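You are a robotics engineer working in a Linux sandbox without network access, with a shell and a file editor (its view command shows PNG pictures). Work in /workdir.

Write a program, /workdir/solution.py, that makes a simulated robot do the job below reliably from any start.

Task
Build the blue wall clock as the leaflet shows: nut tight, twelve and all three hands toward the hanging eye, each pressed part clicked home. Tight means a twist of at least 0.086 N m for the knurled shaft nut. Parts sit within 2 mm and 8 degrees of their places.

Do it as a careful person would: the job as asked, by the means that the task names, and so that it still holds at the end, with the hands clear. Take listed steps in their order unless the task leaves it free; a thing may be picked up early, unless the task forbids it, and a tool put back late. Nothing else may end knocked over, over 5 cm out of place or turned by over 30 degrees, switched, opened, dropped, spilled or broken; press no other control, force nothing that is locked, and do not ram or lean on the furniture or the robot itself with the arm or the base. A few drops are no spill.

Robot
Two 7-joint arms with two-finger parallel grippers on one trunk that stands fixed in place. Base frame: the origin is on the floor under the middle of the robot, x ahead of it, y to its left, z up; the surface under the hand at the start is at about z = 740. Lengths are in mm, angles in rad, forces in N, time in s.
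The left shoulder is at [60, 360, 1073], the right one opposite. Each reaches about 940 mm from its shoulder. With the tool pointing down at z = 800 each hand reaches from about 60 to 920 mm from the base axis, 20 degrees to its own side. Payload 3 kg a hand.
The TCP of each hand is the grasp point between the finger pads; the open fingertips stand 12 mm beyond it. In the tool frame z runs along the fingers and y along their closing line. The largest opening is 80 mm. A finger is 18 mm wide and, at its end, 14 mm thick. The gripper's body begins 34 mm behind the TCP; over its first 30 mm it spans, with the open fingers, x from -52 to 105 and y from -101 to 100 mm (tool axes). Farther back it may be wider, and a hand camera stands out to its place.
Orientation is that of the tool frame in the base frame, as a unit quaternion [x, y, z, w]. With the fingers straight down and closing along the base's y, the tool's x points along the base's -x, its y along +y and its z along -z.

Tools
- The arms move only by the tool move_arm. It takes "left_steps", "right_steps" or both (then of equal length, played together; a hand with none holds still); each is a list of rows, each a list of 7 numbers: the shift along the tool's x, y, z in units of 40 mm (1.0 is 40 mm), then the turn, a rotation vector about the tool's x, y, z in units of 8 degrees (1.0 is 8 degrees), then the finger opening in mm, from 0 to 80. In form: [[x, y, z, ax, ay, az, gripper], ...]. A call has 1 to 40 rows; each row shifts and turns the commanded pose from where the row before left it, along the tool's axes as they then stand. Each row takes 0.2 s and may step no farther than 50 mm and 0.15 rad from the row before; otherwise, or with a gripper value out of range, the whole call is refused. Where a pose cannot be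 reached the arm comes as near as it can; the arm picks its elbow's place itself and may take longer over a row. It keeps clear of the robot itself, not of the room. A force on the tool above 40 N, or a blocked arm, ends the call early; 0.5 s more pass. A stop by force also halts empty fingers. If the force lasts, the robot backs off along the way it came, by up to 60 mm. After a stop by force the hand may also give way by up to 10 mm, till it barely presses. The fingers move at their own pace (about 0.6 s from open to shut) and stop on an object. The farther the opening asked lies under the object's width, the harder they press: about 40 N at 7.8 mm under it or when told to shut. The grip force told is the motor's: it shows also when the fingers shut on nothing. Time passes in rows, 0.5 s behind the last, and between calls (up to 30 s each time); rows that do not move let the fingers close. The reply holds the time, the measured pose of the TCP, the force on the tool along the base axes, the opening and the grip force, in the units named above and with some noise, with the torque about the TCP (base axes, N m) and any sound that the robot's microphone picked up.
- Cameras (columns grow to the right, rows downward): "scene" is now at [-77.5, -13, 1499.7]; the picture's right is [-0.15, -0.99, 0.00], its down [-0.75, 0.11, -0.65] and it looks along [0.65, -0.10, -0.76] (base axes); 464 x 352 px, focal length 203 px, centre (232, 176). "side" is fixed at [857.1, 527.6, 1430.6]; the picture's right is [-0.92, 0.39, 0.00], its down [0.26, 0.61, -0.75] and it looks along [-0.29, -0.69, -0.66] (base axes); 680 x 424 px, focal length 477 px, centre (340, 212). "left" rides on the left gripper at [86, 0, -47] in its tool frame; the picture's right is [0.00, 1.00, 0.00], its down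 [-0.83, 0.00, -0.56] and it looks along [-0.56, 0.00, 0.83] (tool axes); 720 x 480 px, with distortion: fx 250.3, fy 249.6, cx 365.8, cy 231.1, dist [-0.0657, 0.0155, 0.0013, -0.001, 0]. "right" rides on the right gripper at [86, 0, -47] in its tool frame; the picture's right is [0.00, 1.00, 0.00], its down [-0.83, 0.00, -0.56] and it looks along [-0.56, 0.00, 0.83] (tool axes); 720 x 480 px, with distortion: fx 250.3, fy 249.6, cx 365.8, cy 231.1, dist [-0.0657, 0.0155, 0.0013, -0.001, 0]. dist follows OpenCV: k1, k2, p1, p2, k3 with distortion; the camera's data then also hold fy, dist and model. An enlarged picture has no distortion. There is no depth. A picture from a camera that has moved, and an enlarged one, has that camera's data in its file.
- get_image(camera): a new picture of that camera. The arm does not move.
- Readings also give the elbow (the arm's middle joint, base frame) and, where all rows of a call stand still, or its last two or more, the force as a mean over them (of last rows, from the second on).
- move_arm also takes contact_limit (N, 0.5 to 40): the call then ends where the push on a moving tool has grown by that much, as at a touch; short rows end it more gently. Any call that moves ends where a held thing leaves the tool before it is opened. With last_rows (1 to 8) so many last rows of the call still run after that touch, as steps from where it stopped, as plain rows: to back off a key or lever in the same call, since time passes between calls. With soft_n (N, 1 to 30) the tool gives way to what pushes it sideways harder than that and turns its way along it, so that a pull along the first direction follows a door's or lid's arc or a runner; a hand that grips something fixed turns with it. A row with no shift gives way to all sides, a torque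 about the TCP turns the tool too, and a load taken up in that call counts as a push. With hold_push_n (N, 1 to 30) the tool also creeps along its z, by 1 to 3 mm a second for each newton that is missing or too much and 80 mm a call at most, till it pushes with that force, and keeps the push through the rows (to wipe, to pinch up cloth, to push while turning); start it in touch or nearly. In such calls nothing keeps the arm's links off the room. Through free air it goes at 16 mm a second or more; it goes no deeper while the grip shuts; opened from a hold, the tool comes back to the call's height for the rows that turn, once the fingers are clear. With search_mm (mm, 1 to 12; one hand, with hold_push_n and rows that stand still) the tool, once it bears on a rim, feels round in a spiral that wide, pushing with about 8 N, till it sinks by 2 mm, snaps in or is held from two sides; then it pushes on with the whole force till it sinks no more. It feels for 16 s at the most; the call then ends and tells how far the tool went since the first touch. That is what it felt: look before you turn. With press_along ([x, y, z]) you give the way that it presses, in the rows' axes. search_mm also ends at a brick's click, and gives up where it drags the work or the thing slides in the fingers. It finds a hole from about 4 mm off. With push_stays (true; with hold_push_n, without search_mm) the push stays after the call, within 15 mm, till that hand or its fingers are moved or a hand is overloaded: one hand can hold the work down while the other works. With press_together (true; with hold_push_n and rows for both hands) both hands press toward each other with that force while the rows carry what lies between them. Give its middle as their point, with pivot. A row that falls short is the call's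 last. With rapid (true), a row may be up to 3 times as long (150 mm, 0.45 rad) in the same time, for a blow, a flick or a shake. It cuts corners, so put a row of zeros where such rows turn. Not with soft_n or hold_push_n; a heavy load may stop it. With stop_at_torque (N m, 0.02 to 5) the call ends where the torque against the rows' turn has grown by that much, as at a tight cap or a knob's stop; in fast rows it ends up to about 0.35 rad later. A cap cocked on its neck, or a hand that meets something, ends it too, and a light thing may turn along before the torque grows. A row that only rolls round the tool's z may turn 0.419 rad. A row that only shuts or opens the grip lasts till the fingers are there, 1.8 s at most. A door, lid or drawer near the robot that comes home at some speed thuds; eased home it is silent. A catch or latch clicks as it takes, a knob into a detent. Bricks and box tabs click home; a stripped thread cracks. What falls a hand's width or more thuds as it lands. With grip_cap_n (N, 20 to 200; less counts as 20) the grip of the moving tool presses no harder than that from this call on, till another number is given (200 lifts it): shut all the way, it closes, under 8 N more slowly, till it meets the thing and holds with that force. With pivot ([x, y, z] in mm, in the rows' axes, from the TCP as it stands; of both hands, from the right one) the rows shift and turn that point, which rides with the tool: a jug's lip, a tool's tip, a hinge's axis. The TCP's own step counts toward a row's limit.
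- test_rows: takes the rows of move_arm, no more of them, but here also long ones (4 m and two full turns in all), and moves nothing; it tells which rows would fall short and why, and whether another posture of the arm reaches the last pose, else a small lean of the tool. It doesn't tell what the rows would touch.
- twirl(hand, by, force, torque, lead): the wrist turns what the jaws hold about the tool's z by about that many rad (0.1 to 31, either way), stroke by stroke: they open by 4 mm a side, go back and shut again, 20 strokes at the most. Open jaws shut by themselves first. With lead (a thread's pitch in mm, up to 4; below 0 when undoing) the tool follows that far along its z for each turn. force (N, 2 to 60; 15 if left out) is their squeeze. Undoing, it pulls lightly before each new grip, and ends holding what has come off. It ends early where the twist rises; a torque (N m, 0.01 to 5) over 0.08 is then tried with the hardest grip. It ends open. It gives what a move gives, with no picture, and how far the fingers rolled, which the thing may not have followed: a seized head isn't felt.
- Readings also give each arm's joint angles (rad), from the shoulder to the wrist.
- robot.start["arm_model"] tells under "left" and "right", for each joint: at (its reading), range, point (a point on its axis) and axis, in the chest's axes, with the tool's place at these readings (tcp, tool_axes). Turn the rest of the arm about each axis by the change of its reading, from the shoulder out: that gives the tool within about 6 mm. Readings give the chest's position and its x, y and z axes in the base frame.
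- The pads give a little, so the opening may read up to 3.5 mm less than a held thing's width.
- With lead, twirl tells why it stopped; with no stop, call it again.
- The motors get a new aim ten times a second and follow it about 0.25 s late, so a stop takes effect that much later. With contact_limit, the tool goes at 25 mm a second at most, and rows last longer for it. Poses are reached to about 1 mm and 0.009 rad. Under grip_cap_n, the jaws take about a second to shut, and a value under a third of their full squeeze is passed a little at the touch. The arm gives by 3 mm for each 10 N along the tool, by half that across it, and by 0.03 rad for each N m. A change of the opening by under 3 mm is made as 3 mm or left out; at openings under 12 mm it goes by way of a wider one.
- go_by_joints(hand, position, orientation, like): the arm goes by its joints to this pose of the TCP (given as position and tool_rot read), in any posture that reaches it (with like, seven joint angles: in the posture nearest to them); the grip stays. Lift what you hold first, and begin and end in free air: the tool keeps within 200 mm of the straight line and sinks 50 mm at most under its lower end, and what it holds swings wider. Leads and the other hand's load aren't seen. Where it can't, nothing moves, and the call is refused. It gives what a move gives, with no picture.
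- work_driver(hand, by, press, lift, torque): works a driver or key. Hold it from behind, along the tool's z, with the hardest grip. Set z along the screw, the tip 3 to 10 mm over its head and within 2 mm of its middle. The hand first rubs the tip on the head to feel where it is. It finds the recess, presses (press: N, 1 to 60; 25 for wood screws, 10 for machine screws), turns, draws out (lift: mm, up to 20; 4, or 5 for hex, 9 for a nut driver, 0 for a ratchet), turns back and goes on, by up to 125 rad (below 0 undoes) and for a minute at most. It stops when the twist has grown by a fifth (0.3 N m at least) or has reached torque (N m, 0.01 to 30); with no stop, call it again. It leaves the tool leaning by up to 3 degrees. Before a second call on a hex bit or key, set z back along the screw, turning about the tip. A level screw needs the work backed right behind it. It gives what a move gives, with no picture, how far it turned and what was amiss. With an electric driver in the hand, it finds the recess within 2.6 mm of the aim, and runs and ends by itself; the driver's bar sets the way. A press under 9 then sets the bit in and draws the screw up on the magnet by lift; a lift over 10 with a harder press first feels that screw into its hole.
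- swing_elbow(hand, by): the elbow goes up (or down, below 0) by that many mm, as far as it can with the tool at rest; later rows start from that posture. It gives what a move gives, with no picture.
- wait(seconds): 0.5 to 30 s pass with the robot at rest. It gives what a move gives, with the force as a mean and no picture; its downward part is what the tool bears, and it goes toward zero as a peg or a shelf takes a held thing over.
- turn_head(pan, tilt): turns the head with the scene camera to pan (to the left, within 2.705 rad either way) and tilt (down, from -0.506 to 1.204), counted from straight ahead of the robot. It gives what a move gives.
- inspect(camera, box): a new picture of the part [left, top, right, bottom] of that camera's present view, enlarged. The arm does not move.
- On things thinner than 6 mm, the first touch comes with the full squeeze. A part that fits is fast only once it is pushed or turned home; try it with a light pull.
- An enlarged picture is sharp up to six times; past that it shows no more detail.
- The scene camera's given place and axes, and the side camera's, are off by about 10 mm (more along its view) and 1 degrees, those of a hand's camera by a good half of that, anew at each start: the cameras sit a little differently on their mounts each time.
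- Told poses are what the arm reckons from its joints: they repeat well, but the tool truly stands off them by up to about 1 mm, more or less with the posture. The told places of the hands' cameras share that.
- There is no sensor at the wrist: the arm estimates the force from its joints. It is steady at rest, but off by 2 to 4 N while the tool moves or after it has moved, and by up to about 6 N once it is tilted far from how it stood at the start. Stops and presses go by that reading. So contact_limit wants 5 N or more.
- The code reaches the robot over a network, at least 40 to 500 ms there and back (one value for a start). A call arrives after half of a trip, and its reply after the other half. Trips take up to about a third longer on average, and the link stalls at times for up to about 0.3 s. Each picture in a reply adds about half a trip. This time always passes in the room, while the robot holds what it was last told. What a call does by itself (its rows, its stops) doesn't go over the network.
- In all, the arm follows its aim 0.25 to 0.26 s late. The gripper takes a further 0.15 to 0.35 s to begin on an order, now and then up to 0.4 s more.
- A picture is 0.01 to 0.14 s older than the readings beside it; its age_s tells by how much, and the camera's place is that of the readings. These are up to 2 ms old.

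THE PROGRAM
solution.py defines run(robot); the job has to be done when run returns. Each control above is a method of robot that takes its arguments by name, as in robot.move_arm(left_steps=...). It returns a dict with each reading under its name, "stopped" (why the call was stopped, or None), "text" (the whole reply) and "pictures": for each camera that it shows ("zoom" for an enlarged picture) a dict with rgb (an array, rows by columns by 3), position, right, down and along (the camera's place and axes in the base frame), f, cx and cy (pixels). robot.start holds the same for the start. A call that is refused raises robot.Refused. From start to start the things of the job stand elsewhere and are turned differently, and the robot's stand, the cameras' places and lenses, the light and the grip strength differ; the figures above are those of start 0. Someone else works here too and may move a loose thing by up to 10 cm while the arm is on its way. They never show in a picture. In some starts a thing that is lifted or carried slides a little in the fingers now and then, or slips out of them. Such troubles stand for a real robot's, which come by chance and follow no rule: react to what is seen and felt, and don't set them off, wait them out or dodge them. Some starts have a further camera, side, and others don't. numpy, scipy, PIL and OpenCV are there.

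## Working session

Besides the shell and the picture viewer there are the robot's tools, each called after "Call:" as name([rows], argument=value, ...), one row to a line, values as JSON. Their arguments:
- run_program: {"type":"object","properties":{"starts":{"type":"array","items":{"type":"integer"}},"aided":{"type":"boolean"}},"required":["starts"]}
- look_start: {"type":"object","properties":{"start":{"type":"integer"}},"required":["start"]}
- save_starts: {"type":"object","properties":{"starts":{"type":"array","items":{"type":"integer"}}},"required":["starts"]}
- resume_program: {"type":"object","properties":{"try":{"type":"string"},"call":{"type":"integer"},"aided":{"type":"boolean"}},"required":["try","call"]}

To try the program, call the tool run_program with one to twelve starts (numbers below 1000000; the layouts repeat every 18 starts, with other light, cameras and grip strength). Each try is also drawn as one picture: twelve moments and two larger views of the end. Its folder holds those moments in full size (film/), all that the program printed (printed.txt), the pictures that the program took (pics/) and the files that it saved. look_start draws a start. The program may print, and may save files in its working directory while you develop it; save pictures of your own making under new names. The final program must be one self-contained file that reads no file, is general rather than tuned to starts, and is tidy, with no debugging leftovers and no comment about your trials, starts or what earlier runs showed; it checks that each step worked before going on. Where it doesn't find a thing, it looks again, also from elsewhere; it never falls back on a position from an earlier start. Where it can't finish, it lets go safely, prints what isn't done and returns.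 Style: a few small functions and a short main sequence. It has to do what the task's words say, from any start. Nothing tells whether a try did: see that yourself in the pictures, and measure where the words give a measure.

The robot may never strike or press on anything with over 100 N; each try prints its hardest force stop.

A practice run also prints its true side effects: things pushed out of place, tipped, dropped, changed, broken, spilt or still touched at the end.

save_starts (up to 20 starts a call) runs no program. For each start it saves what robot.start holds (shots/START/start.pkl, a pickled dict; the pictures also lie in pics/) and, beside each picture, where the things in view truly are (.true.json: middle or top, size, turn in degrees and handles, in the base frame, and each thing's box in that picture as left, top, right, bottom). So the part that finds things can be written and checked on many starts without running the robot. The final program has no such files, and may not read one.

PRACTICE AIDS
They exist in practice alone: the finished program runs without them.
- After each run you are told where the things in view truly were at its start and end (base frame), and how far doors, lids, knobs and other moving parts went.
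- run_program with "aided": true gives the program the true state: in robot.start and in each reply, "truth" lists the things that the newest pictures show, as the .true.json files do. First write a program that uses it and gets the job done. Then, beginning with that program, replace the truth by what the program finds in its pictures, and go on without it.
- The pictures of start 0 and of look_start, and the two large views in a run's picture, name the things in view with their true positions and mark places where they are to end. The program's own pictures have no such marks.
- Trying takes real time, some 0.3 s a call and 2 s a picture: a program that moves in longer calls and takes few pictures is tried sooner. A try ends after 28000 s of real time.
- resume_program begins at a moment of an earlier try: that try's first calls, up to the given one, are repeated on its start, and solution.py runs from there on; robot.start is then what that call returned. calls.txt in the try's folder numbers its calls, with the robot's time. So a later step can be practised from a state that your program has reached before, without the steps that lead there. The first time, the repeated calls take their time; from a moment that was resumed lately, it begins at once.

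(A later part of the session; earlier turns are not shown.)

View /workdir/runs/002_start1/pics/000_side.png

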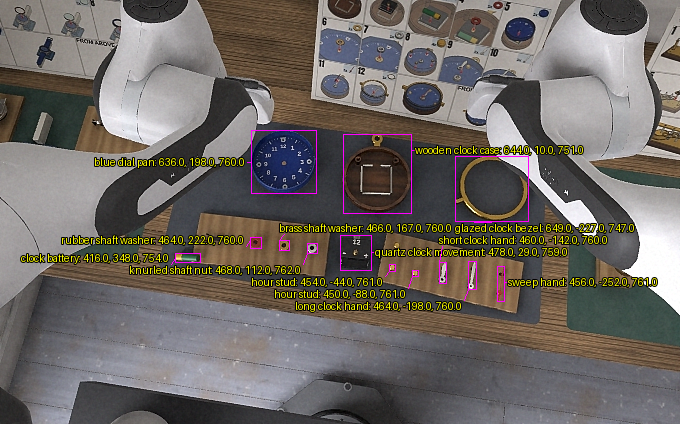

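```bash
cd /workdir; cat > lay.py <<'E'
import json,glob,pickle
for s in range(18):
    T={}
    for f in glob.glob(f'shots/{s}/pics/*.true.json'):
        for t in json.load(open(f))['things']:
            T[(t['name'],tuple(t['centre']))]=t
    d=pickle.load(open(f'shots/{s}/start.pkl','rb'))
    print('==',s,d['left_position'],d['right_position'],list(d['pictures']),d['head pan, tilt'], d['chest position'])
    for k in sorted(T):
        t=T[k]; print('   ',t['name'],t['centre'],t['size'],t['yaw'],t['tilt'],t['foot_top_z'],{a:b for a,b in t.items() if a not in('name','centre','size','yaw','tilt','foot_top_z','box')} or '')
E
python3 lay.py | head -330
```

```text
== 0 [511.8, 132.4, 1026.6] [496.3, -311.3, 1067.9] ['scene', 'right', 'left', 'side'] [-0.148, 0.859] [-0.0, 0.2, 1073.3]
    blue dial pan [715.0, 158.0, 760.0] [128.0, 128.0, 28.0] -83.0 0 [746.0, 774.0] 
    brass shaft washer [561.0, 116.0, 760.0] [19.0, 19.0, 1.0] -90.0 0 [759.0, 760.0] 
    clock battery [458.0, 83.0, 747.0] [50.0, 14.0, 14.0] -90.0 0 [740.0, 754.0] 
    glazed clock bezel [724.0, -310.0, 747.0] [166.0, 134.0, 14.0] -89.0 0 [740.0, 755.0] 
    hour stud [510.0, -129.0, 761.0] [11.0, 11.0, 11.0] -79.0 0 [756.0, 767.0] 
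    hour stud [519.0, -172.0, 761.0] [11.0, 11.0, 11.0] -79.0 0 [756.0, 767.0] 
    hour stud [554.0, -120.0, 761.0] [11.0, 11.0, 11.0] -79.0 0 [756.0, 767.0] 
    hour stud [562.0, -164.0, 761.0] [11.0, 11.0, 11.0] -79.0 0 [756.0, 767.0] 
    knurled shaft nut [561.0, 61.0, 762.0] [17.0, 17.0, 6.0] -90.0 0 [759.0, 764.0] 
    long clock hand [563.0, -274.0, 760.0] [10.0, 57.0, 3.0] -79.0 0 [759.0, 762.0] 
    quartz clock movement [579.0, -30.0, 759.0] [56.0, 66.0, 37.0] 17.0 0 [740.0, 777.0] 
    rubber shaft washer [560.0, 171.0, 760.0] [21.0, 21.0, 2.0] -90.0 0 [759.0, 761.0] 
    short clock hand [544.0, -221.0, 760.0] [11.0, 41.0, 3.0] -79.0 0 [759.0, 762.0] 
    sweep hand [571.0, -328.0, 761.0] [9.0, 70.0, 4.0] -79.0 0 [759.0, 763.0] 
    washer board [560.0, 161.0, 750.0] [260.0, 100.0, 21.0] -90.0 0 [740.0, 761.0] 
    wooden clock case [750.0, -16.0, 751.0] [136.0, 163.0, 23.0] -106.0 0 [740.0, 763.0] 
== 1 [599.0, 279.3, 1010.4] [651.4, -204.8, 1019.2] ['scene', 'right', 'left', 'side'] [0.075, 0.873] [-0.1, 0.0, 1072.9]
    blue dial pan [636.0, 198.0, 760.0] [128.0, 128.0, 28.0] -78.0 0 [746.0, 774.0] 
    brass shaft washer [466.0, 167.0, 760.0] [19.0, 19.0, 1.0] -88.0 0 [759.0, 760.0] 
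    clock battery [416.0, 348.0, 754.0] [50.0, 14.0, 14.0] 90.0 18 [739.0, 769.0] 
    dial rest [636.0, 198.0, 746.0] [72.0, 72.0, 12.0] -78.0 0 [740.0, 752.0] 
    glazed clock bezel [649.0, -227.0, 747.0] [166.0, 134.0, 14.0] 120.0 0 [740.0, 755.0] 
    hour stud [450.0, -88.0, 761.0] [11.0, 11.0, 11.0] -95.0 0 [756.0, 767.0] 
    hour stud [454.0, -44.0, 761.0] [11.0, 11.0, 11.0] -95.0 0 [756.0, 767.0] 
    hour stud [494.0, -92.0, 761.0] [11.0, 11.0, 11.0] -95.0 0 [756.0, 767.0] 
    hour stud [498.0, -48.0, 761.0] [11.0, 11.0, 11.0] -95.0 0 [756.0, 767.0] 
    knurled shaft nut [468.0, 112.0, 762.0] [17.0, 17.0, 6.0] -88.0 0 [759.0, 764.0] 
    long clock hand [464.0, -198.0, 760.0] [10.0, 57.0, 3.0] -95.0 0 [759.0, 762.0] 
    quartz clock movement [478.0, 29.0, 759.0] [56.0, 66.0, 37.0] -87.0 0 [740.0, 777.0] 
    rubber shaft washer [464.0, 222.0, 760.0] [21.0, 21.0, 2.0] -88.0 0 [759.0, 761.0] 
    short clock hand [460.0, -142.0, 760.0] [11.0, 41.0, 3.0] -95.0 0 [759.0, 762.0] 
    sweep hand [456.0, -252.0, 761.0] [9.0, 70.0, 4.0] -95.0 0 [759.0, 763.0] 
    wooden clock case [644.0, 10.0, 751.0] [136.0, 163.0, 23.0] -83.0 0 [740.0, 763.0] 
== 2 [407.0, 355.9, 1014.8] [550.1, -16.1, 999.6] ['scene', 'right', 'left', 'side'] [0.164, 0.824] [-0.1, -0.2, 1073.2]
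    blue dial pan [717.0, 404.0, 760.0] [128.0, 128.0, 28.0] -78.0 0 [746.0, 774.0] 
    brass shaft washer [473.0, 333.0, 760.0] [19.0, 19.0, 1.0] -97.0 0 [759.0, 760.0] 
    clock battery [567.0, 469.0, 747.0] [50.0, 14.0, 14.0] 160.0 0 [740.0, 754.0] 
    glazed clock bezel [678.0, -28.0, 747.0] [166.0, 134.0, 14.0] 81.0 0 [740.0, 755.0] 
    hands board [494.0, -31.0, 750.0] [270.0, 100.0, 21.0] -86.0 0 [740.0, 761.0] 
    hour stud [463.0, 79.0, 761.0] [11.0, 11.0, 11.0] -86.0 0 [756.0, 767.0] 
    hour stud [467.0, 35.0, 761.0] [11.0, 11.0, 11.0] -86.0 0 [756.0, 767.0] 
    hour stud [507.0, 83.0, 761.0] [11.0, 11.0, 11.0] -86.0 0 [756.0, 767.0] 
    hour stud [511.0, 39.0, 761.0] [11.0, 11.0, 11.0] -86.0 0 [756.0, 767.0] 
    knurled shaft nut [466.0, 279.0, 762.0] [17.0, 17.0, 6.0] -97.0 0 [759.0, 764.0] 
    long clock hand [499.0, -71.0, 760.0] [10.0, 57.0, 3.0] -86.0 0 [759.0, 762.0] 
    quartz clock movement [482.0, 185.0, 759.0] [56.0, 66.0, 37.0] 7.0 0 [740.0, 777.0] 
    rubber shaft washer [480.0, 388.0, 760.0] [21.0, 21.0, 2.0] -97.0 0 [759.0, 761.0] 
    short clock hand [486.0, -16.0, 760.0] [11.0, 41.0, 3.0] -86.0 0 [759.0, 762.0] 
    sweep hand [500.0, -126.0, 761.0] [9.0, 70.0, 4.0] -86.0 0 [759.0, 763.0] 
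    wooden clock case [674.0, 212.0, 751.0] [136.0, 163.0, 23.0] 85.0 0 [740.0, 763.0] 
== 3 [512.4, 172.3, 1035.9] [488.3, -317.3, 987.8] ['scene', 'right', 'left', 'side'] [-0.07, 0.939] [0.1, 0.0, 1073.2]
    blue dial pan [556.0, 197.0, 760.0] [128.0, 128.0, 28.0] -81.0 0 [746.0, 774.0] 
    brass shaft washer [407.0, 140.0, 760.0] [19.0, 19.0, 1.0] -90.0 0 [759.0, 760.0] 
    clock battery [321.0, 297.0, 747.0] [50.0, 14.0, 14.0] 7.0 0 [740.0, 754.0] 
    glazed clock bezel [568.0, -237.0, 747.0] [166.0, 134.0, 14.0] -92.0 0 [740.0, 755.0] 
    hands board [394.0, -256.0, 750.0] [270.0, 100.0, 21.0] -78.0 0 [740.0, 761.0] 
    hour stud [350.0, -151.0, 761.0] [11.0, 11.0, 11.0] -78.0 0 [756.0, 767.0] 
    hour stud [359.0, -194.0, 761.0] [11.0, 11.0, 11.0] -78.0 0 [756.0, 767.0] 
    hour stud [393.0, -142.0, 761.0] [11.0, 11.0, 11.0] -78.0 0 [756.0, 767.0] 
    hour stud [402.0, -185.0, 761.0] [11.0, 11.0, 11.0] -78.0 0 [756.0, 767.0] 
    knurled shaft nut [407.0, 85.0, 762.0] [17.0, 17.0, 6.0] -90.0 0 [759.0, 764.0] 
    long clock hand [404.0, -295.0, 760.0] [10.0, 57.0, 3.0] -78.0 0 [759.0, 762.0] 
    quartz clock movement [407.0, -16.0, 759.0] [56.0, 66.0, 37.0] 170.0 0 [740.0, 777.0] 
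    rubber shaft washer [407.0, 195.0, 760.0] [21.0, 21.0, 2.0] -90.0 0 [759.0, 761.0] 
    short clock hand [384.0, -243.0, 760.0] [11.0, 41.0, 3.0] -78.0 0 [759.0, 762.0] 
    sweep hand [412.0, -350.0, 761.0] [9.0, 70.0, 4.0] -78.0 0 [759.0, 763.0] 
    wooden clock case [571.0, 8.0, 751.0] [136.0, 163.0, 23.0] -94.0 0 [740.0, 763.0] 
== 4 [559.4, 162.0, 1013.8] [500.0, -199.8, 1028.2] ['scene', 'right', 'left', 'side'] [-0.096, 0.885] [0.0, -0.2, 1073.0]
    blue dial pan [612.0, 159.0, 760.0] [128.0, 128.0, 28.0] -101.0 0 [746.0, 774.0] 
    brass shaft washer [463.0, 133.0, 760.0] [19.0, 19.0, 1.0] -92.0 0 [759.0, 760.0] 
    clock battery [403.0, 152.0, 747.0] [50.0, 14.0, 14.0] -97.0 0 [740.0, 754.0] 
    dial rest [612.0, 159.0, 746.0] [72.0, 72.0, 12.0] -101.0 0 [740.0, 752.0] 
    glazed clock bezel [716.0, -326.0, 747.0] [166.0, 134.0, 14.0] 23.0 0 [740.0, 755.0] 
    hour stud [429.0, -65.0, 761.0] [11.0, 11.0, 11.0] -89.0 0 [756.0, 767.0] 
    hour stud [430.0, -109.0, 761.0] [11.0, 11.0, 11.0] -89.0 0 [756.0, 767.0] 
    hour stud [473.0, -64.0, 761.0] [11.0, 11.0, 11.0] -89.0 0 [756.0, 767.0] 
    hour stud [474.0, -108.0, 761.0] [11.0, 11.0, 11.0] -89.0 0 [756.0, 767.0] 
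    knurled shaft nut [462.0, 78.0, 762.0] [17.0, 17.0, 6.0] -92.0 0 [759.0, 764.0] 
    long clock hand [456.0, -216.0, 760.0] [10.0, 57.0, 3.0] -89.0 0 [759.0, 762.0] 
    quartz clock movement [640.0, -161.0, 759.0] [56.0, 66.0, 37.0] -174.0 0 [740.0, 777.0] 
    rubber shaft washer [465.0, 188.0, 760.0] [21.0, 21.0, 2.0] -92.0 0 [759.0, 761.0] 
    short clock hand [446.0, -161.0, 760.0] [11.0, 41.0, 3.0] -89.0 0 [759.0, 762.0] 
    sweep hand [453.0, -271.0, 761.0] [9.0, 70.0, 4.0] -89.0 0 [759.0, 763.0] 
    wooden clock case [646.0, -2.0, 751.0] [136.0, 163.0, 23.0] -87.0 0 [740.0, 763.0] 
== 5 [477.4, 280.4, 1010.9] [585.1, -170.1, 1071.9] ['scene', 'right', 'left', 'side'] [0.119, 0.648] [0.0, -0.1, 1073.1]
    blue dial pan [725.0, 360.0, 760.0] [128.0, 128.0, 28.0] -76.0 0 [746.0, 774.0] 
    brass shaft washer [551.0, 288.0, 760.0] [19.0, 19.0, 1.0] -87.0 0 [759.0, 760.0] 
    clock battery [588.0, 513.0, 747.0] [50.0, 14.0, 14.0] 81.0 0 [740.0, 754.0] 
    glazed clock bezel [774.0, -80.0, 747.0] [166.0, 134.0, 14.0] -174.0 0 [740.0, 755.0] 
    hour stud [496.0, 9.0, 761.0] [11.0, 11.0, 11.0] -89.0 0 [756.0, 767.0] 
    hour stud [498.0, -35.0, 761.0] [11.0, 11.0, 11.0] -89.0 0 [756.0, 767.0] 
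    hour stud [540.0, 11.0, 761.0] [11.0, 11.0, 11.0] -89.0 0 [756.0, 767.0] 
    hour stud [542.0, -33.0, 761.0] [11.0, 11.0, 11.0] -89.0 0 [756.0, 767.0] 
    knurled shaft nut [553.0, 233.0, 762.0] [17.0, 17.0, 6.0] -87.0 0 [759.0, 764.0] 
    long clock hand [524.0, -142.0, 760.0] [10.0, 57.0, 3.0] -89.0 0 [759.0, 762.0] 
    quartz clock movement [585.0, 115.0, 759.0] [56.0, 66.0, 37.0] -34.0 0 [740.0, 777.0] 
    rubber shaft washer [548.0, 343.0, 760.0] [21.0, 21.0, 2.0] -87.0 0 [759.0, 761.0] 
    short clock hand [514.0, -87.0, 760.0] [11.0, 41.0, 3.0] -89.0 0 [759.0, 762.0] 
    sweep hand [522.0, -197.0, 761.0] [9.0, 70.0, 4.0] -89.0 0 [759.0, 763.0] 
    washer board [549.0, 333.0, 750.0] [260.0, 100.0, 21.0] -87.0 0 [740.0, 761.0] 
    wooden clock case [729.0, 135.0, 751.0] [136.0, 163.0, 23.0] -90.0 0 [740.0, 763.0] 
== 6 [509.8, 365.6, 1002.4] [610.4, -174.8, 977.5] ['scene', 'right', 'left', 'side'] [0.127, 0.824] [-0.1, 0.1, 1073.1]
    blue dial pan [766.0, 330.0, 760.0] [128.0, 128.0, 28.0] -105.0 0 [746.0, 774.0] 
    brass shaft washer [548.0, 339.0, 760.0] [19.0, 19.0, 1.0] -91.0 0 [759.0, 760.0] 
    clock battery [597.0, 397.0, 756.0] [50.0, 14.0, 14.0] 13.0 11 [748.0, 764.0] 
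    glazed clock bezel [733.0, -154.0, 747.0] [166.0, 134.0, 14.0] 128.0 0 [740.0, 755.0] 
    hands board [526.0, -97.0, 750.0] [270.0, 100.0, 21.0] -88.0 0 [740.0, 761.0] 
    hour stud [500.0, 14.0, 761.0] [11.0, 11.0, 11.0] -88.0 0 [756.0, 767.0] 
    hour stud [501.0, -30.0, 761.0] [11.0, 11.0, 11.0] -88.0 0 [756.0, 767.0] 
    hour stud [544.0, 15.0, 761.0] [11.0, 11.0, 11.0] -88.0 0 [756.0, 767.0] 
    hour stud [545.0, -29.0, 761.0] [11.0, 11.0, 11.0] -88.0 0 [756.0, 767.0] 
    knurled shaft nut [547.0, 284.0, 762.0] [17.0, 17.0, 6.0] -91.0 0 [759.0, 764.0] 
    long clock hand [529.0, -137.0, 760.0] [10.0, 57.0, 3.0] -88.0 0 [759.0, 762.0] 
    quartz clock movement [585.0, 121.0, 759.0] [56.0, 66.0, 37.0] -81.0 0 [740.0, 777.0] 
    rubber shaft washer [549.0, 394.0, 760.0] [21.0, 21.0, 2.0] -91.0 0 [759.0, 761.0] 
    short clock hand [518.0, -83.0, 760.0] [11.0, 41.0, 3.0] -88.0 0 [759.0, 762.0] 
    sweep hand [528.0, -192.0, 761.0] [9.0, 70.0, 4.0] -88.0 0 [759.0, 763.0] 
    wooden clock case [743.0, 90.0, 751.0] [136.0, 163.0, 23.0] -74.0 0 [740.0, 763.0] 
== 7 [580.3, 239.4, 1040.0] [627.2, -197.4, 1037.8] ['scene', 'right', 'left', 'side'] [0.133, 0.901] [0.0, -0.0, 1073.0]
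    blue dial pan [585.0, 228.0, 760.0] [128.0, 128.0, 28.0] -77.0 0 [746.0, 774.0] 
    brass shaft washer [407.0, 190.0, 760.0] [19.0, 19.0, 1.0] -90.0 0 [759.0, 760.0] 
    clock battery [323.0, 342.0, 747.0] [50.0, 14.0, 14.0] 23.0 0 [740.0, 754.0] 
    dial rest [585.0, 228.0, 746.0] [72.0, 72.0, 12.0] -77.0 0 [740.0, 752.0] 
    glazed clock bezel [631.0, -214.0, 747.0] [166.0, 134.0, 14.0] -174.0 0 [740.0, 755.0] 
    hour stud [369.0, -45.0, 761.0] [11.0, 11.0, 11.0] -86.0 0 [756.0, 767.0] 
    hour stud [372.0, -88.0, 761.0] [11.0, 11.0, 11.0] -86.0 0 [756.0, 767.0] 
    hour stud [412.0, -42.0, 761.0] [11.0, 11.0, 11.0] -86.0 0 [756.0, 767.0] 
    hour stud [416.0, -85.0, 761.0] [11.0, 11.0, 11.0] -86.0 0 [756.0, 767.0] 
    knurled shaft nut [407.0, 135.0, 762.0] [17.0, 17.0, 6.0] -90.0 0 [759.0, 764.0] 
    long clock hand [403.0, -195.0, 760.0] [10.0, 57.0, 3.0] -86.0 0 [759.0, 762.0] 
    quartz clock movement [404.0, 46.0, 759.0] [56.0, 66.0, 37.0] -144.0 0 [740.0, 777.0] 
    rubber shaft washer [407.0, 245.0, 760.0] [21.0, 21.0, 2.0] -90.0 0 [759.0, 761.0] 
    short clock hand [390.0, -140.0, 760.0] [11.0, 41.0, 3.0] -86.0 0 [759.0, 762.0] 
    sweep hand [403.0, -250.0, 761.0] [9.0, 70.0, 4.0] -86.0 0 [759.0, 763.0] 
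    wooden clock case [596.0, 42.0, 751.0] [136.0, 163.0, 23.0] -104.0 0 [740.0, 763.0] 
== 8 [387.0, 384.2, 1022.7] [673.6, -126.3, 1048.2] ['scene', 'right', 'left', 'side'] [0.218, 0.852] [-0.0, -0.0, 1073.1]
    blue dial pan [654.0, 353.0, 760.0] [128.0, 128.0, 28.0] -120.0 0 [746.0, 774.0] 
    brass shaft washer [436.0, 346.0, 760.0] [19.0, 19.0, 1.0] -100.0 0 [759.0, 760.0] 
    clock battery [385.0, 504.0, 747.0] [50.0, 14.0, 14.0] -161.0 0 [740.0, 754.0] 
    glazed clock bezel [739.0, -111.0, 747.0] [166.0, 134.0, 14.0] 156.0 0 [740.0, 755.0] 
    hour stud [442.0, 70.0, 761.0] [11.0, 11.0, 11.0] -95.0 0 [756.0, 767.0] 
    hour stud [446.0, 114.0, 761.0] [11.0, 11.0, 11.0] -95.0 0 [756.0, 767.0] 
    hour stud [485.0, 66.0, 761.0] [11.0, 11.0, 11.0] -95.0 0 [756.0, 767.0] 
    hour stud [489.0, 110.0, 761.0] [11.0, 11.0, 11.0] -95.0 0 [756.0, 767.0] 
    knurled shaft nut [426.0, 292.0, 762.0] [17.0, 17.0, 6.0] -100.0 0 [759.0, 764.0] 
    long clock hand [455.0, -40.0, 760.0] [10.0, 57.0, 3.0] -95.0 0 [759.0, 762.0] 
    quartz clock movement [432.0, 200.0, 759.0] [56.0, 66.0, 37.0] -76.0 0 [740.0, 777.0] 
    rubber shaft washer [446.0, 400.0, 760.0] [21.0, 21.0, 2.0] -100.0 0 [759.0, 761.0] 
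    short clock hand [451.0, 16.0, 760.0] [11.0, 41.0, 3.0] -95.0 0 [759.0, 762.0] 
    sweep hand [447.0, -94.0, 761.0] [9.0, 70.0, 4.0] -95.0 0 [759.0, 763.0] 
    washer board [444.0, 391.0, 750.0] [260.0, 100.0, 21.0] -100.0 0 [740.0, 761.0] 
    wooden clock case [672.0, 117.0, 751.0] [136.0, 163.0, 23.0] 148.0 0 [740.0, 763.0] 
== 9 [561.0, 279.1, 1044.6] [606.3, -226.4, 1048.9] ['scene', 'right', 'left', 'side'] [0.08, 0.805] [0.0, 0.0, 1073.0]
    blue dial pan [707.0, 220.0, 760.0] [128.0, 128.0, 28.0] -92.0 0 [746.0, 774.0] 
    brass shaft washer [510.0, 211.0, 760.0] [19.0, 19.0, 1.0] -80.0 0 [759.0, 760.0] 
    clock battery [426.0, 389.0, 747.0] [50.0, 14.0, 14.0] -97.0 0 [740.0, 754.0] 
    glazed clock bezel [690.0, -172.0, 747.0] [166.0, 134.0, 14.0] 75.0 0 [740.0, 755.0] 
    hour stud [515.0, 3.0, 761.0] [11.0, 11.0, 11.0] -91.0 0 [756.0, 767.0] 
    hour stud [516.0, 47.0, 761.0] [11.0, 11.0, 11.0] -91.0 0 [756.0, 767.0] 
    hour stud [559.0, 3.0, 761.0] [11.0, 11.0, 11.0] -91.0 0 [756.0, 767.0] 
    hour stud [560.0, 47.0, 761.0] [11.0, 11.0, 11.0] -91.0 0 [756.0, 767.0] 
    knurled shaft nut [520.0, 157.0, 762.0] [17.0, 17.0, 6.0] -80.0 0 [759.0, 764.0] 
    long clock hand [537.0, -105.0, 760.0] [10.0, 57.0, 3.0] -91.0 0 [759.0, 762.0] 
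    quartz clock movement [697.0, 349.0, 759.0] [56.0, 66.0, 37.0] -69.0 0 [740.0, 777.0] 
    rubber shaft washer [501.0, 265.0, 760.0] [21.0, 21.0, 2.0] -80.0 0 [759.0, 761.0] 
    short clock hand [529.0, -50.0, 760.0] [11.0, 41.0, 3.0] -91.0 0 [759.0, 762.0] 
    sweep hand [532.0, -160.0, 761.0] [9.0, 70.0, 4.0] -91.0 0 [759.0, 763.0] 
    washer board [503.0, 255.0, 750.0] [260.0, 100.0, 21.0] -80.0 0 [740.0, 761.0] 
    wooden clock case [701.0, 29.0, 751.0] [136.0, 163.0, 23.0] -82.0 0 [740.0, 763.0] 
== 10 [575.5, 329.5, 1051.1] [644.3, -217.3, 1040.5] ['scene', 'right', 'left', 'side'] [0.066, 0.794] [-0.0, 0.2, 1073.2]
    blue dial pan [804.0, 201.0, 760.0] [128.0, 128.0, 28.0] -119.0 0 [746.0, 774.0] 
    brass shaft washer [592.0, 241.0, 760.0] [19.0, 19.0, 1.0] -105.0 0 [759.0, 760.0] 
    clock battery [553.0, 271.0, 756.0] [50.0, 14.0, 14.0] -83.0 11 [748.0, 764.0] 
    glazed clock bezel [792.0, -224.0, 747.0] [166.0, 134.0, 14.0] -46.0 0 [740.0, 755.0] 
    hands board [567.0, -193.0, 750.0] [270.0, 100.0, 21.0] -91.0 0 [740.0, 761.0] 
    hour stud [546.0, -124.0, 761.0] [11.0, 11.0, 11.0] -91.0 0 [756.0, 767.0] 
    hour stud [546.0, -80.0, 761.0] [11.0, 11.0, 11.0] -91.0 0 [756.0, 767.0] 
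    hour stud [590.0, -125.0, 761.0] [11.0, 11.0, 11.0] -91.0 0 [756.0, 767.0] 
    hour stud [590.0, -81.0, 761.0] [11.0, 11.0, 11.0] -91.0 0 [756.0, 767.0] 
    knurled shaft nut [577.0, 188.0, 762.0] [17.0, 17.0, 6.0] -105.0 0 [759.0, 764.0] 
    long clock hand [568.0, -233.0, 760.0] [10.0, 57.0, 3.0] -91.0 0 [759.0, 762.0] 
    quartz clock movement [637.0, -2.0, 759.0] [56.0, 66.0, 37.0] 165.0 0 [740.0, 777.0] 
    rubber shaft washer [606.0, 294.0, 760.0] [21.0, 21.0, 2.0] -105.0 0 [759.0, 761.0] 
    short clock hand [560.0, -177.0, 760.0] [11.0, 41.0, 3.0] -91.0 0 [759.0, 762.0] 
    sweep hand [563.0, -288.0, 761.0] [9.0, 70.0, 4.0] -91.0 0 [759.0, 763.0] 
    wooden clock case [799.0, 24.0, 751.0] [136.0, 163.0, 23.0] -91.0 0 [740.0, 763.0] 
== 11 [549.3, 274.4, 1044.6] [543.6, -228.1, 1061.8] ['scene', 'right', 'left', 'side'] [-0.056, 0.799] [-0.0, 0.1, 1073.0]
    blue dial pan [761.0, 248.0, 760.0] [128.0, 128.0, 28.0] -94.0 0 [746.0, 774.0] 
    brass shaft washer [557.0, 176.0, 760.0] [19.0, 19.0, 1.0] -80.0 0 [759.0, 760.0] 
    clock battery [595.0, 170.0, 756.0] [50.0, 14.0, 14.0] -90.0 0 [749.0, 763.0] 
    glazed clock bezel [736.0, -150.0, 747.0] [166.0, 134.0, 14.0] -41.0 0 [740.0, 755.0] 
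    hour stud [525.0, -95.0, 761.0] [11.0, 11.0, 11.0] -87.0 0 [756.0, 767.0] 
    hour stud [528.0, -139.0, 761.0] [11.0, 11.0, 11.0] -87.0 0 [756.0, 767.0] 
    hour stud [569.0, -93.0, 761.0] [11.0, 11.0, 11.0] -87.0 0 [756.0, 767.0] 
    hour stud [572.0, -136.0, 761.0] [11.0, 11.0, 11.0] -87.0 0 [756.0, 767.0] 
    knurled shaft nut [566.0, 121.0, 762.0] [17.0, 17.0, 6.0] -80.0 0 [759.0, 764.0] 
    long clock hand [557.0, -245.0, 760.0] [10.0, 57.0, 3.0] -87.0 0 [759.0, 762.0] 
    quartz clock movement [543.0, -3.0, 759.0] [56.0, 66.0, 37.0] -135.0 0 [740.0, 777.0] 
    rubber shaft washer [547.0, 230.0, 760.0] [21.0, 21.0, 2.0] -80.0 0 [759.0, 761.0] 
    short clock hand [545.0, -191.0, 760.0] [11.0, 41.0, 3.0] -87.0 0 [759.0, 762.0] 
    sweep hand [556.0, -301.0, 761.0] [9.0, 70.0, 4.0] -87.0 0 [759.0, 763.0] 
    washer board [549.0, 220.0, 750.0] [260.0, 100.0, 21.0] -80.0 0 [740.0, 761.0] 
    wooden clock case [765.0, 64.0, 751.0] [136.0, 163.0, 23.0] -86.0 0 [740.0, 763.0] 
== 12 [537.9, 393.6, 1006.9] [494.6, -140.2, 1040.7] ['scene', 'right', 'left', 'side'] [-0.019, 0.918] [-0.1, -0.1, 1072.9]
    blue dial pan [610.0, 314.0, 760.0] [128.0, 128.0, 28.0] -72.0 0 [746.0, 774.0] 
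    brass shaft washer [421.0, 243.0, 760.0] [19.0, 19.0, 1.0] -88.0 0 [759.0, 760.0] 
    clock battery [374.0, 274.0, 756.0] [50.0, 14.0, 14.0] 109.0 0 [749.0, 763.0] 
    dial rest [610.0, 314.0, 746.0] [72.0, 72.0, 12.0] -72.0 0 [740.0, 752.0] 
    glazed clock bezel [522.0, -114.0, 747.0] [166.0, 134.0, 14.0] -94.0 0 [740.0, 755.0] 
    hour stud [348.0, -65.0, 761.0] [11.0, 11.0, 11.0] -90.0 0 [756.0, 767.0] 
    hour stud [348.0, -21.0, 761.0] [11.0, 11.0, 11.0] -90.0 0 [756.0, 767.0] 
    hour stud [392.0, -65.0, 761.0] [11.0, 11.0, 11.0] -90.0 0 [756.0, 767.0] 
    hour stud [392.0, -21.0, 761.0] [11.0, 11.0, 11.0] -90.0 0 [756.0, 767.0] 
    knurled shaft nut [423.0, 189.0, 762.0] [17.0, 17.0, 6.0] -88.0 0 [759.0, 764.0] 
    long clock hand [371.0, -173.0, 760.0] [10.0, 57.0, 3.0] -90.0 0 [759.0, 762.0] 
    quartz clock movement [412.0, 58.0, 759.0] [56.0, 66.0, 37.0] -92.0 0 [740.0, 777.0] 
    rubber shaft washer [418.0, 298.0, 760.0] [21.0, 21.0, 2.0] -88.0 0 [759.0, 761.0] 
    short clock hand [362.0, -118.0, 760.0] [11.0, 41.0, 3.0] -90.0 0 [759.0, 762.0] 
    sweep hand [367.0, -228.0, 761.0] [9.0, 70.0, 4.0] -90.0 0 [759.0, 763.0] 
    wooden clock case [607.0, 100.0, 751.0] [136.0, 163.0, 23.0] -76.0 0 [740.0, 763.0] 
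== 13 [570.9, 367.6, 1043.1] [588.6, -111.4, 1045.4] ['scene', 'right', 'left', 'side'] [0.178, 0.813] [0.2, -0.0, 1073.0]
    blue dial pan [750.0, 366.0, 760.0] [128.0, 128.0, 28.0] -101.0 0 [746.0, 774.0] 
    brass shaft washer [553.0, 291.0, 760.0] [19.0, 19.0, 1.0] -93.0 0 [759.0, 760.0] 
    clock battery [601.0, 507.0, 747.0] [50.0, 14.0, 14.0] -140.0 0 [740.0, 754.0] 
    glazed clock bezel [738.0, -78.0, 747.0] [166.0, 134.0, 14.0] 75.0 0 [740.0, 755.0] 
    hour stud [544.0, 10.0, 761.0] [11.0, 11.0, 11.0] -102.0 0 [756.0, 767.0] 
    hour stud [553.0, 53.0, 761.0] [11.0, 11.0, 11.0] -102.0 0 [756.0, 767.0] 
    hour stud [587.0, 1.0, 761.0] [11.0, 11.0, 11.0] -102.0 0 [756.0, 767.0] 
    hour stud [596.0, 44.0, 761.0] [11.0, 11.0, 11.0] -102.0 0 [756.0, 767.0] 
    knurled shaft nut [551.0, 236.0, 762.0] [17.0, 17.0, 6.0] -93.0 0 [759.0, 764.0] 
    long clock hand [544.0, -100.0, 760.0] [10.0, 57.0, 3.0] -102.0 0 [759.0, 762.0] 
    quartz clock movement [584.0, 134.0, 759.0] [56.0, 66.0, 37.0] -107.0 0 [740.0, 777.0] 
    rubber shaft washer [556.0, 346.0, 760.0] [21.0, 21.0, 2.0] -93.0 0 [759.0, 761.0] 
    short clock hand [547.0, -45.0, 760.0] [11.0, 41.0, 3.0] -102.0 0 [759.0, 762.0] 
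    sweep hand [529.0, -153.0, 761.0] [9.0, 70.0, 4.0] -102.0 0 [759.0, 763.0] 
    washer board [555.0, 336.0, 750.0] [260.0, 100.0, 21.0] -93.0 0 [740.0, 761.0] 
    wooden clock case [749.0, 116.0, 751.0] [136.0, 163.0, 23.0] -98.0 0 [740.0, 763.0] 
== 14 [475.8, 353.9, 1035.9] [551.8, -147.9, 979.6] ['scene', 'right', 'left', 'side'] [0.133, 0.801] [-0.1, -0.0, 1072.9]
    blue dial pan [719.0, 362.0, 760.0] [128.0, 128.0, 28.0] -82.0 0 [746.0, 774.0] 
    brass shaft washer [545.0, 322.0, 760.0] [19.0, 19.0, 1.0] -83.0 0 [759.0, 760.0] 
    clock battery [604.0, 460.0, 747.0] [50.0, 14.0, 14.0] -176.0 0 [740.0, 754.0] 
    glazed clock bezel [763.0, -111.0, 747.0] [166.0, 134.0, 14.0] 162.0 0 [740.0, 755.0] 
    hands board [530.0, -85.0, 750.0] [270.0, 100.0, 21.0] -95.0 0 [740.0, 761.0] 
    hour stud [514.0, -15.0, 761.0] [11.0, 11.0, 11.0] -95.0 0 [756.0, 767.0] 
    hour stud [518.0, 29.0, 761.0] [11.0, 11.0, 11.0] -95.0 0 [756.0, 767.0] 
    hour stud [558.0, -19.0, 761.0] [11.0, 11.0, 11.0] -95.0 0 [756.0, 767.0] 
    hour stud [561.0, 25.0, 761.0] [11.0, 11.0, 11.0] -95.0 0 [756.0, 767.0] 
    knurled shaft nut [552.0, 267.0, 762.0] [17.0, 17.0, 6.0] -83.0 0 [759.0, 764.0] 
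    long clock hand [529.0, -125.0, 760.0] [10.0, 57.0, 3.0] -95.0 0 [759.0, 762.0] 
    quartz clock movement [568.0, 159.0, 759.0] [56.0, 66.0, 37.0] 147.0 0 [740.0, 777.0] 
    rubber shaft washer [538.0, 376.0, 760.0] [21.0, 21.0, 2.0] -83.0 0 [759.0, 761.0] 
    short clock hand [524.0, -69.0, 760.0] [11.0, 41.0, 3.0] -95.0 0 [759.0, 762.0] 
    sweep hand [521.0, -179.0, 761.0] [9.0, 70.0, 4.0] -95.0 0 [759.0, 763.0] 
    wooden clock case [726.0, 147.0, 751.0] [136.0, 163.0, 23.0] -80.0 0 [740.0, 763.0] 
== 15 [570.0, 161.7, 978.5] [563.7, -271.4, 1080.2] ['scene', 'right', 'left', 'side'] [-0.066, 0.867] [0.1, -0.0, 1073.1]
    blue dial pan [605.0, 179.0, 760.0] [128.0, 128.0, 28.0] -83.0 0 [746.0, 774.0] 
    brass shaft washer [457.0, 176.0, 760.0] [19.0, 19.0, 1.0] -91.0 0 [759.0, 760.0] 
    clock battery [559.0, 321.0, 747.0] [50.0, 14.0, 14.0] 39.0 29 [737.0, 757.0] 
    dial rest [605.0, 179.0, 746.0] [72.0, 72.0, 12.0] -83.0 0 [740.0, 752.0] 
    glazed clock bezel [730.0, -268.0, 747.0] [166.0, 134.0, 14.0] 84.0 0 [740.0, 755.0] 
    hour stud [426.0, -121.0, 761.0] [11.0, 11.0, 11.0] -82.0 0 [756.0, 767.0] 
    hour stud [432.0, -164.0, 761.0] [11.0, 11.0, 11.0] -82.0 0 [756.0, 767.0] 
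    hour stud [469.0, -115.0, 761.0] [11.0, 11.0, 11.0] -82.0 0 [756.0, 767.0] 
    hour stud [476.0, -158.0, 761.0] [11.0, 11.0, 11.0] -82.0 0 [756.0, 767.0] 
    knurled shaft nut [456.0, 121.0, 762.0] [17.0, 17.0, 6.0] -91.0 0 [759.0, 764.0] 
    long clock hand [470.0, -268.0, 760.0] [10.0, 57.0, 3.0] -82.0 0 [759.0, 762.0] 
    quartz clock movement [430.0, -7.0, 759.0] [56.0, 66.0, 37.0] -138.0 0 [740.0, 777.0] 
    rubber shaft washer [458.0, 231.0, 760.0] [21.0, 21.0, 2.0] -91.0 0 [759.0, 761.0] 
    short clock hand [454.0, -215.0, 760.0] [11.0, 41.0, 3.0] -82.0 0 [759.0, 762.0] 
    sweep hand [475.0, -323.0, 761.0] [9.0, 70.0, 4.0] -82.0 0 [759.0, 763.0] 
    wooden clock case [639.0, -44.0, 751.0] [136.0, 163.0, 23.0] -88.0 0 [740.0, 763.0] 
== 16 [485.1, 366.6, 1004.5] [522.4, -90.8, 1049.8] ['scene', 'right', 'left', 'side'] [0.014, 1.025] [-0.0, 0.1, 1073.0]
    blue dial pan [566.0, 345.0, 760.0] [128.0, 128.0, 28.0] -97.0 0 [746.0, 774.0] 
    brass shaft washer [410.0, 269.0, 760.0] [19.0, 19.0, 1.0] -90.0 0 [759.0, 760.0] 
    clock battery [332.0, 238.0, 747.0] [50.0, 14.0, 14.0] 108.0 0 [740.0, 754.0] 
    dial rest [566.0, 345.0, 746.0] [72.0, 72.0, 12.0] -97.0 0 [740.0, 752.0] 
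    glazed clock bezel [600.0, -56.0, 747.0] [166.0, 134.0, 14.0] 110.0 0 [740.0, 755.0] 
    hour stud [369.0, -43.0, 761.0] [11.0, 11.0, 11.0] -94.0 0 [756.0, 767.0] 
    hour stud [372.0, 0.0, 761.0] [11.0, 11.0, 11.0] -94.0 0 [756.0, 767.0] 
    hour stud [413.0, -46.0, 761.0] [11.0, 11.0, 11.0] -94.0 0 [756.0, 767.0] 
    hour stud [416.0, -3.0, 761.0] [11.0, 11.0, 11.0] -94.0 0 [756.0, 767.0] 
    knurled shaft nut [410.0, 214.0, 762.0] [17.0, 17.0, 6.0] -90.0 0 [759.0, 764.0] 
    long clock hand [385.0, -153.0, 760.0] [10.0, 57.0, 3.0] -94.0 0 [759.0, 762.0] 
    quartz clock movement [403.0, 84.0, 759.0] [56.0, 66.0, 37.0] -87.0 0 [740.0, 777.0] 
    rubber shaft washer [410.0, 324.0, 760.0] [21.0, 21.0, 2.0] -90.0 0 [759.0, 761.0] 
    short clock hand [380.0, -97.0, 760.0] [11.0, 41.0, 3.0] -94.0 0 [759.0, 762.0] 
    sweep hand [378.0, -207.0, 761.0] [9.0, 70.0, 4.0] -94.0 0 [759.0, 763.0] 
    wooden clock case [563.0, 166.0, 751.0] [136.0, 163.0, 23.0] 93.0 0 [740.0, 763.0] 
== 17 [527.9, 373.5, 1015.4] [603.5, -184.7, 991.8] ['scene', 'right', 'left', 'side'] [0.152, 0.799] [-0.1, 0.0, 1073.0]
    blue dial pan [725.0, 303.0, 760.0] [128.0, 128.0, 28.0] -99.0 0 [746.0, 774.0] 
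    brass shaft washer [535.0, 297.0, 760.0] [19.0, 19.0, 1.0] -98.0 0 [759.0, 760.0] 
    clock battery [482.0, 390.0, 753.0] [50.0, 14.0, 14.0] -10.0 13 [740.0, 765.0] 
    glazed clock bezel [758.0, -148.0, 747.0] [166.0, 134.0, 14.0] -169.0 0 [740.0, 755.0] 
    hour stud [553.0, 49.0, 761.0] [11.0, 11.0, 11.0] -87.0 0 [756.0, 767.0] 
    hour stud [555.0, 5.0, 761.0] [11.0, 11.0, 11.0] -87.0 0 [756.0, 767.0] 
    hour stud [597.0, 52.0, 761.0] [11.0, 11.0, 11.0] -87.0 0 [756.0, 767.0] 
    hour stud [599.0, 8.0, 761.0] [11.0, 11.0, 11.0] -87.0 0 [756.0, 767.0] 
    knurled shaft nut [528.0, 243.0, 762.0] [17.0, 17.0, 6.0] -98.0 0 [759.0, 764.0] 
    long clock hand [585.0, -101.0, 760.0] [10.0, 57.0, 3.0] -87.0 0 [759.0, 762.0] 
    quartz clock movement [562.0, 145.0, 759.0] [56.0, 66.0, 37.0] 38.0 0 [740.0, 777.0] 
    rubber shaft washer [543.0, 352.0, 760.0] [21.0, 21.0, 2.0] -98.0 0 [759.0, 761.0] 
    short clock hand [573.0, -47.0, 760.0] [11.0, 41.0, 3.0] -87.0 0 [759.0, 762.0] 
    sweep hand [584.0, -156.0, 761.0] [9.0, 70.0, 4.0] -87.0 0 [759.0, 763.0] 
    washer board [542.0, 342.0, 750.0] [260.0, 100.0, 21.0] -98.0 0 [740.0, 761.0] 
    wooden clock case [741.0, 108.0, 751.0] [136.0, 163.0, 23.0] -89.0 0 [740.0, 763.0] 
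```

```bash
cd /workdir; cat > base.py <<'E'
import numpy as np, cv2, math
from scipy.spatial.transform import Rotation as Rot
from PIL import Image

def down(yaw=0.0, tilt=0.0):
    """tool pointing down, yaw (deg) about base z; tilt (deg) about tool y"""
    return Rot.from_euler('z', yaw, degrees=True).as_matrix() @ np.diag([-1., 1, -1]) @ Rot.from_euler('y', tilt, degrees=True).as_matrix()

class Arm:
    def __init__(s, robot, name):
        s.r, s.n = robot, name
        s.take(robot.start)
        s.g = min(80, s.w)
    def take(s, rep):
        s.rep = rep
        s.p = np.array(rep[s.n + '_position'], float)
        s.R = Rot.from_quat(rep[s.n + '_tool_rot']).as_matrix()
        s.w = rep[s.n + '_gripper_width']
        s.f = np.array(rep[s.n + '_force'])
        return rep
    def rows(s, p, R=None, g=None, step=45, turn=0.14):
        R = s.R if R is None else R
        g = s.g if g is None else g
        p = np.array(p, float)
        rv = Rot.from_matrix(s.R.T @ R).as_rotvec()
        n = max(1, math.ceil(np.linalg.norm(p - s.p) / step), math.ceil(np.linalg.norm(rv) / turn))
        out = []
        for i in range(n):
            Ri = s.R @ Rot.from_rotvec(rv * i / n).as_matrix()
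            out.append([*(Ri.T @ (p - s.p) / n / 40), *(rv / n / math.radians(8)), g])
        return [[float(v) for v in r] for r in out]
    def go(s, p, R=None, g=None, step=45, **kw):
        rows = s.rows(p, R, g, step)
        if g is not None: s.g = g
        for i in range(0, len(rows), 40):
            rep = s.take(s.r.move_arm(**{s.n + '_steps': rows[i:i + 40]}, **kw))
        return rep
E
cat > mk.sh <<'E'
#!/bin/bash
cat "$@" > /workdir/solution.py
E
chmod +x mk.sh
cat > e1.py <<'E'

def run(robot):
    L = Arm(robot, 'left'); R = Arm(robot, 'right')
    print([a for a in dir(robot) if not a.startswith('_')])
    L.go([450, 330, 1050])
    rep = R.go([720, -30, 1030], down(0, -25))
    print(rep['text']); print(list(rep['pictures']))
    rep = robot.get_image(camera='right')
    print(rep['text'])
    for b in ([180,60,540,300],):
        rep = robot.inspect(camera='right', box=b)
        print(rep['text'], {k:{a:(b if a!='rgb' else b.shape) for a,b in v.items()} for k,v in rep['pictures'].items()})
    rep = R.go([720, -30, 1030], down(0, 25))
    rep = robot.get_image(camera='right')
    rep = robot.inspect(camera='scene', box=[150,50,270,140])
E
./mk.sh base.py e1.py
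```

```text
(no output)
```

Call:
run_program(starts=[0])

```text
start 0: the program ran to its end; ended at 10 s after 7 calls; force stops 0; side effects: none; picture: runs/003_start0/film.png
truly, at the start (base frame, mm): wooden clock case middle [750.0, -16.0, 751.0], turned -106.0 degrees; rubber shaft washer middle [560.0, 171.0, 760.0], turned -90.0 degrees; blue dial pan middle [715.0, 158.0, 760.0], turned -83.0 degrees; brass shaft washer middle [561.0, 116.0, 760.0], turned -90.0 degrees; quartz clock movement middle [579.0, -30.0, 759.0], turned 17.0 degrees; clock battery middle [458.0, 83.0, 747.0], turned -90.0 degrees; knurled shaft nut middle [561.0, 61.0, 762.0], turned -90.0 degrees; hour stud middle [554.0, -120.0, 761.0], turned -79.0 degrees; hour stud middle [510.0, -129.0, 761.0], turned -79.0 degrees; hour stud middle [562.0, -164.0, 761.0], turned -79.0 degrees; hour stud middle [519.0, -172.0, 761.0], turned -79.0 degrees; short clock hand middle [544.0, -221.0, 760.0], turned -79.0 degrees; long clock hand middle [563.0, -274.0, 760.0], turned -79.0 degrees; sweep hand middle [571.0, -328.0, 761.0], turned -79.0 degrees; glazed clock bezel middle [724.0, -310.0, 747.0], turned -89.0 degrees; washer board middle [560.0, 161.0, 750.0], turned -90.0 degrees
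truly, at the end (base frame, mm): wooden clock case middle [750.0, -16.0, 751.0], turned -106.0 degrees; rubber shaft washer middle [560.0, 171.0, 760.0], turned -90.0 degrees; blue dial pan middle [715.0, 158.0, 760.0], turned -83.0 degrees; brass shaft washer middle [561.0, 116.0, 760.0], turned -90.0 degrees; quartz clock movement middle [579.0, -30.0, 759.0], turned 17.0 degrees; clock battery middle [458.0, 83.0, 747.0], turned -90.0 degrees; knurled shaft nut middle [561.0, 61.0, 762.0], turned -90.0 degrees; hour stud middle [554.0, -120.0, 761.0], turned -79.0 degrees; hour stud middle [510.0, -129.0, 761.0], turned -79.0 degrees; hour stud middle [562.0, -164.0, 761.0], turned -79.0 degrees; hour stud middle [519.0, -172.0, 761.0], turned -79.0 degrees; short clock hand middle [544.0, -221.0, 760.0], turned -79.0 degrees; long clock hand middle [563.0, -274.0, 760.0], turned -79.0 degrees; sweep hand middle [571.0, -328.0, 761.0], turned -79.0 degrees; glazed clock bezel middle [724.0, -310.0, 747.0], turned -89.0 degrees; dial rest middle [715.0, 158.0, 746.0], turned -83.0 degrees
['Refused', 'start']
time: 5.2
left_position: [450.5, 328.9, 1049.7]
left_tool_rot: [-0.001, 1.0, 0.0, 0.001]
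left_force: [-0.3, -1.1, -0.7]
left_moment: [-0.09, 0.12, -0.06]
left_gripper_width: 79.9
left_gripper_force: 0.1
left_joint angles: [0.19, -0.457, -0.106, 2.592, -0.056, 1.004, 0.126]
left_elbow: [-3.0, 381.1, 1393.0]
right_position: [720.1, -30.4, 1029.8]
right_tool_rot: [0.002, 0.977, -0.002, 0.212]
right_force: [1.0, -0.6, -2.3]
right_moment: [0.01, -0.19, -0.08]
right_gripper_width: 79.9
right_gripper_force: 0.2
right_joint angles: [0.307, 0.459, 0.213, 1.665, -0.464, 0.691, 0.794]
right_elbow: [257.1, -278.9, 1321.1]
right joints allow a turn about the tool's z of: [1.396, -4.712]
chest position: [-0.1, 0.0, 1073.3]
chest axes: [[1.0, 0.0001, 0.0001], [-0.0001, 1.0, 0.0002], [-0.0001, -0.0002, 1.0]]
head pan, tilt: [-0.15, 0.859]
[]
taken
1.89 times; it has an f, cx and cy of its own {'zoom': {'position': array([ 621.8,  -30.3, 1037.1]), 'right': array([ 3.6e-03,  1.0e+00, -9.0e-04]), 'down': array([ 0.5149, -0.0011,  0.8573]), 'along': array([ 0.8573, -0.0035, -0.5149]), 'f': 472.8, 'cx': 370.8, 'cy': 345.6, 'age_s': 0.026, 'rgb': (482, 720, 3)}}
```

```bash
cd /workdir; ls -R runs/003_start0; cat runs/003_start0/calls.txt
```

```text
runs/003_start0:
calls.txt
film
film.png
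pics
printed.txt
solution.py

runs/003_start0/film:
00_0s.png
01_0s.png
02_0s.png
03_5s.png
04_5s.png
05_5s.png
06_5s.png
07_5s.png
08_5s.png
09_10s.png
10_10s.png
11_10s.png

runs/003_start0/pics:
000_left.json
000_left.png
000_right.json
000_right.png
000_scene.json
000_scene.png
000_side.json
000_side.png
004_right.json
004_right.png
005_zoom.json
005_zoom.png
007_right.json
007_right.png
008_zoom.json
008_zoom.png
1 2.5 s move_arm
2 5.2 s move_arm
3 5.6 s get_image
4 6.2 s inspect
5 8.7 s move_arm
6 9.1 s get_image
7 9.7 s inspect
```

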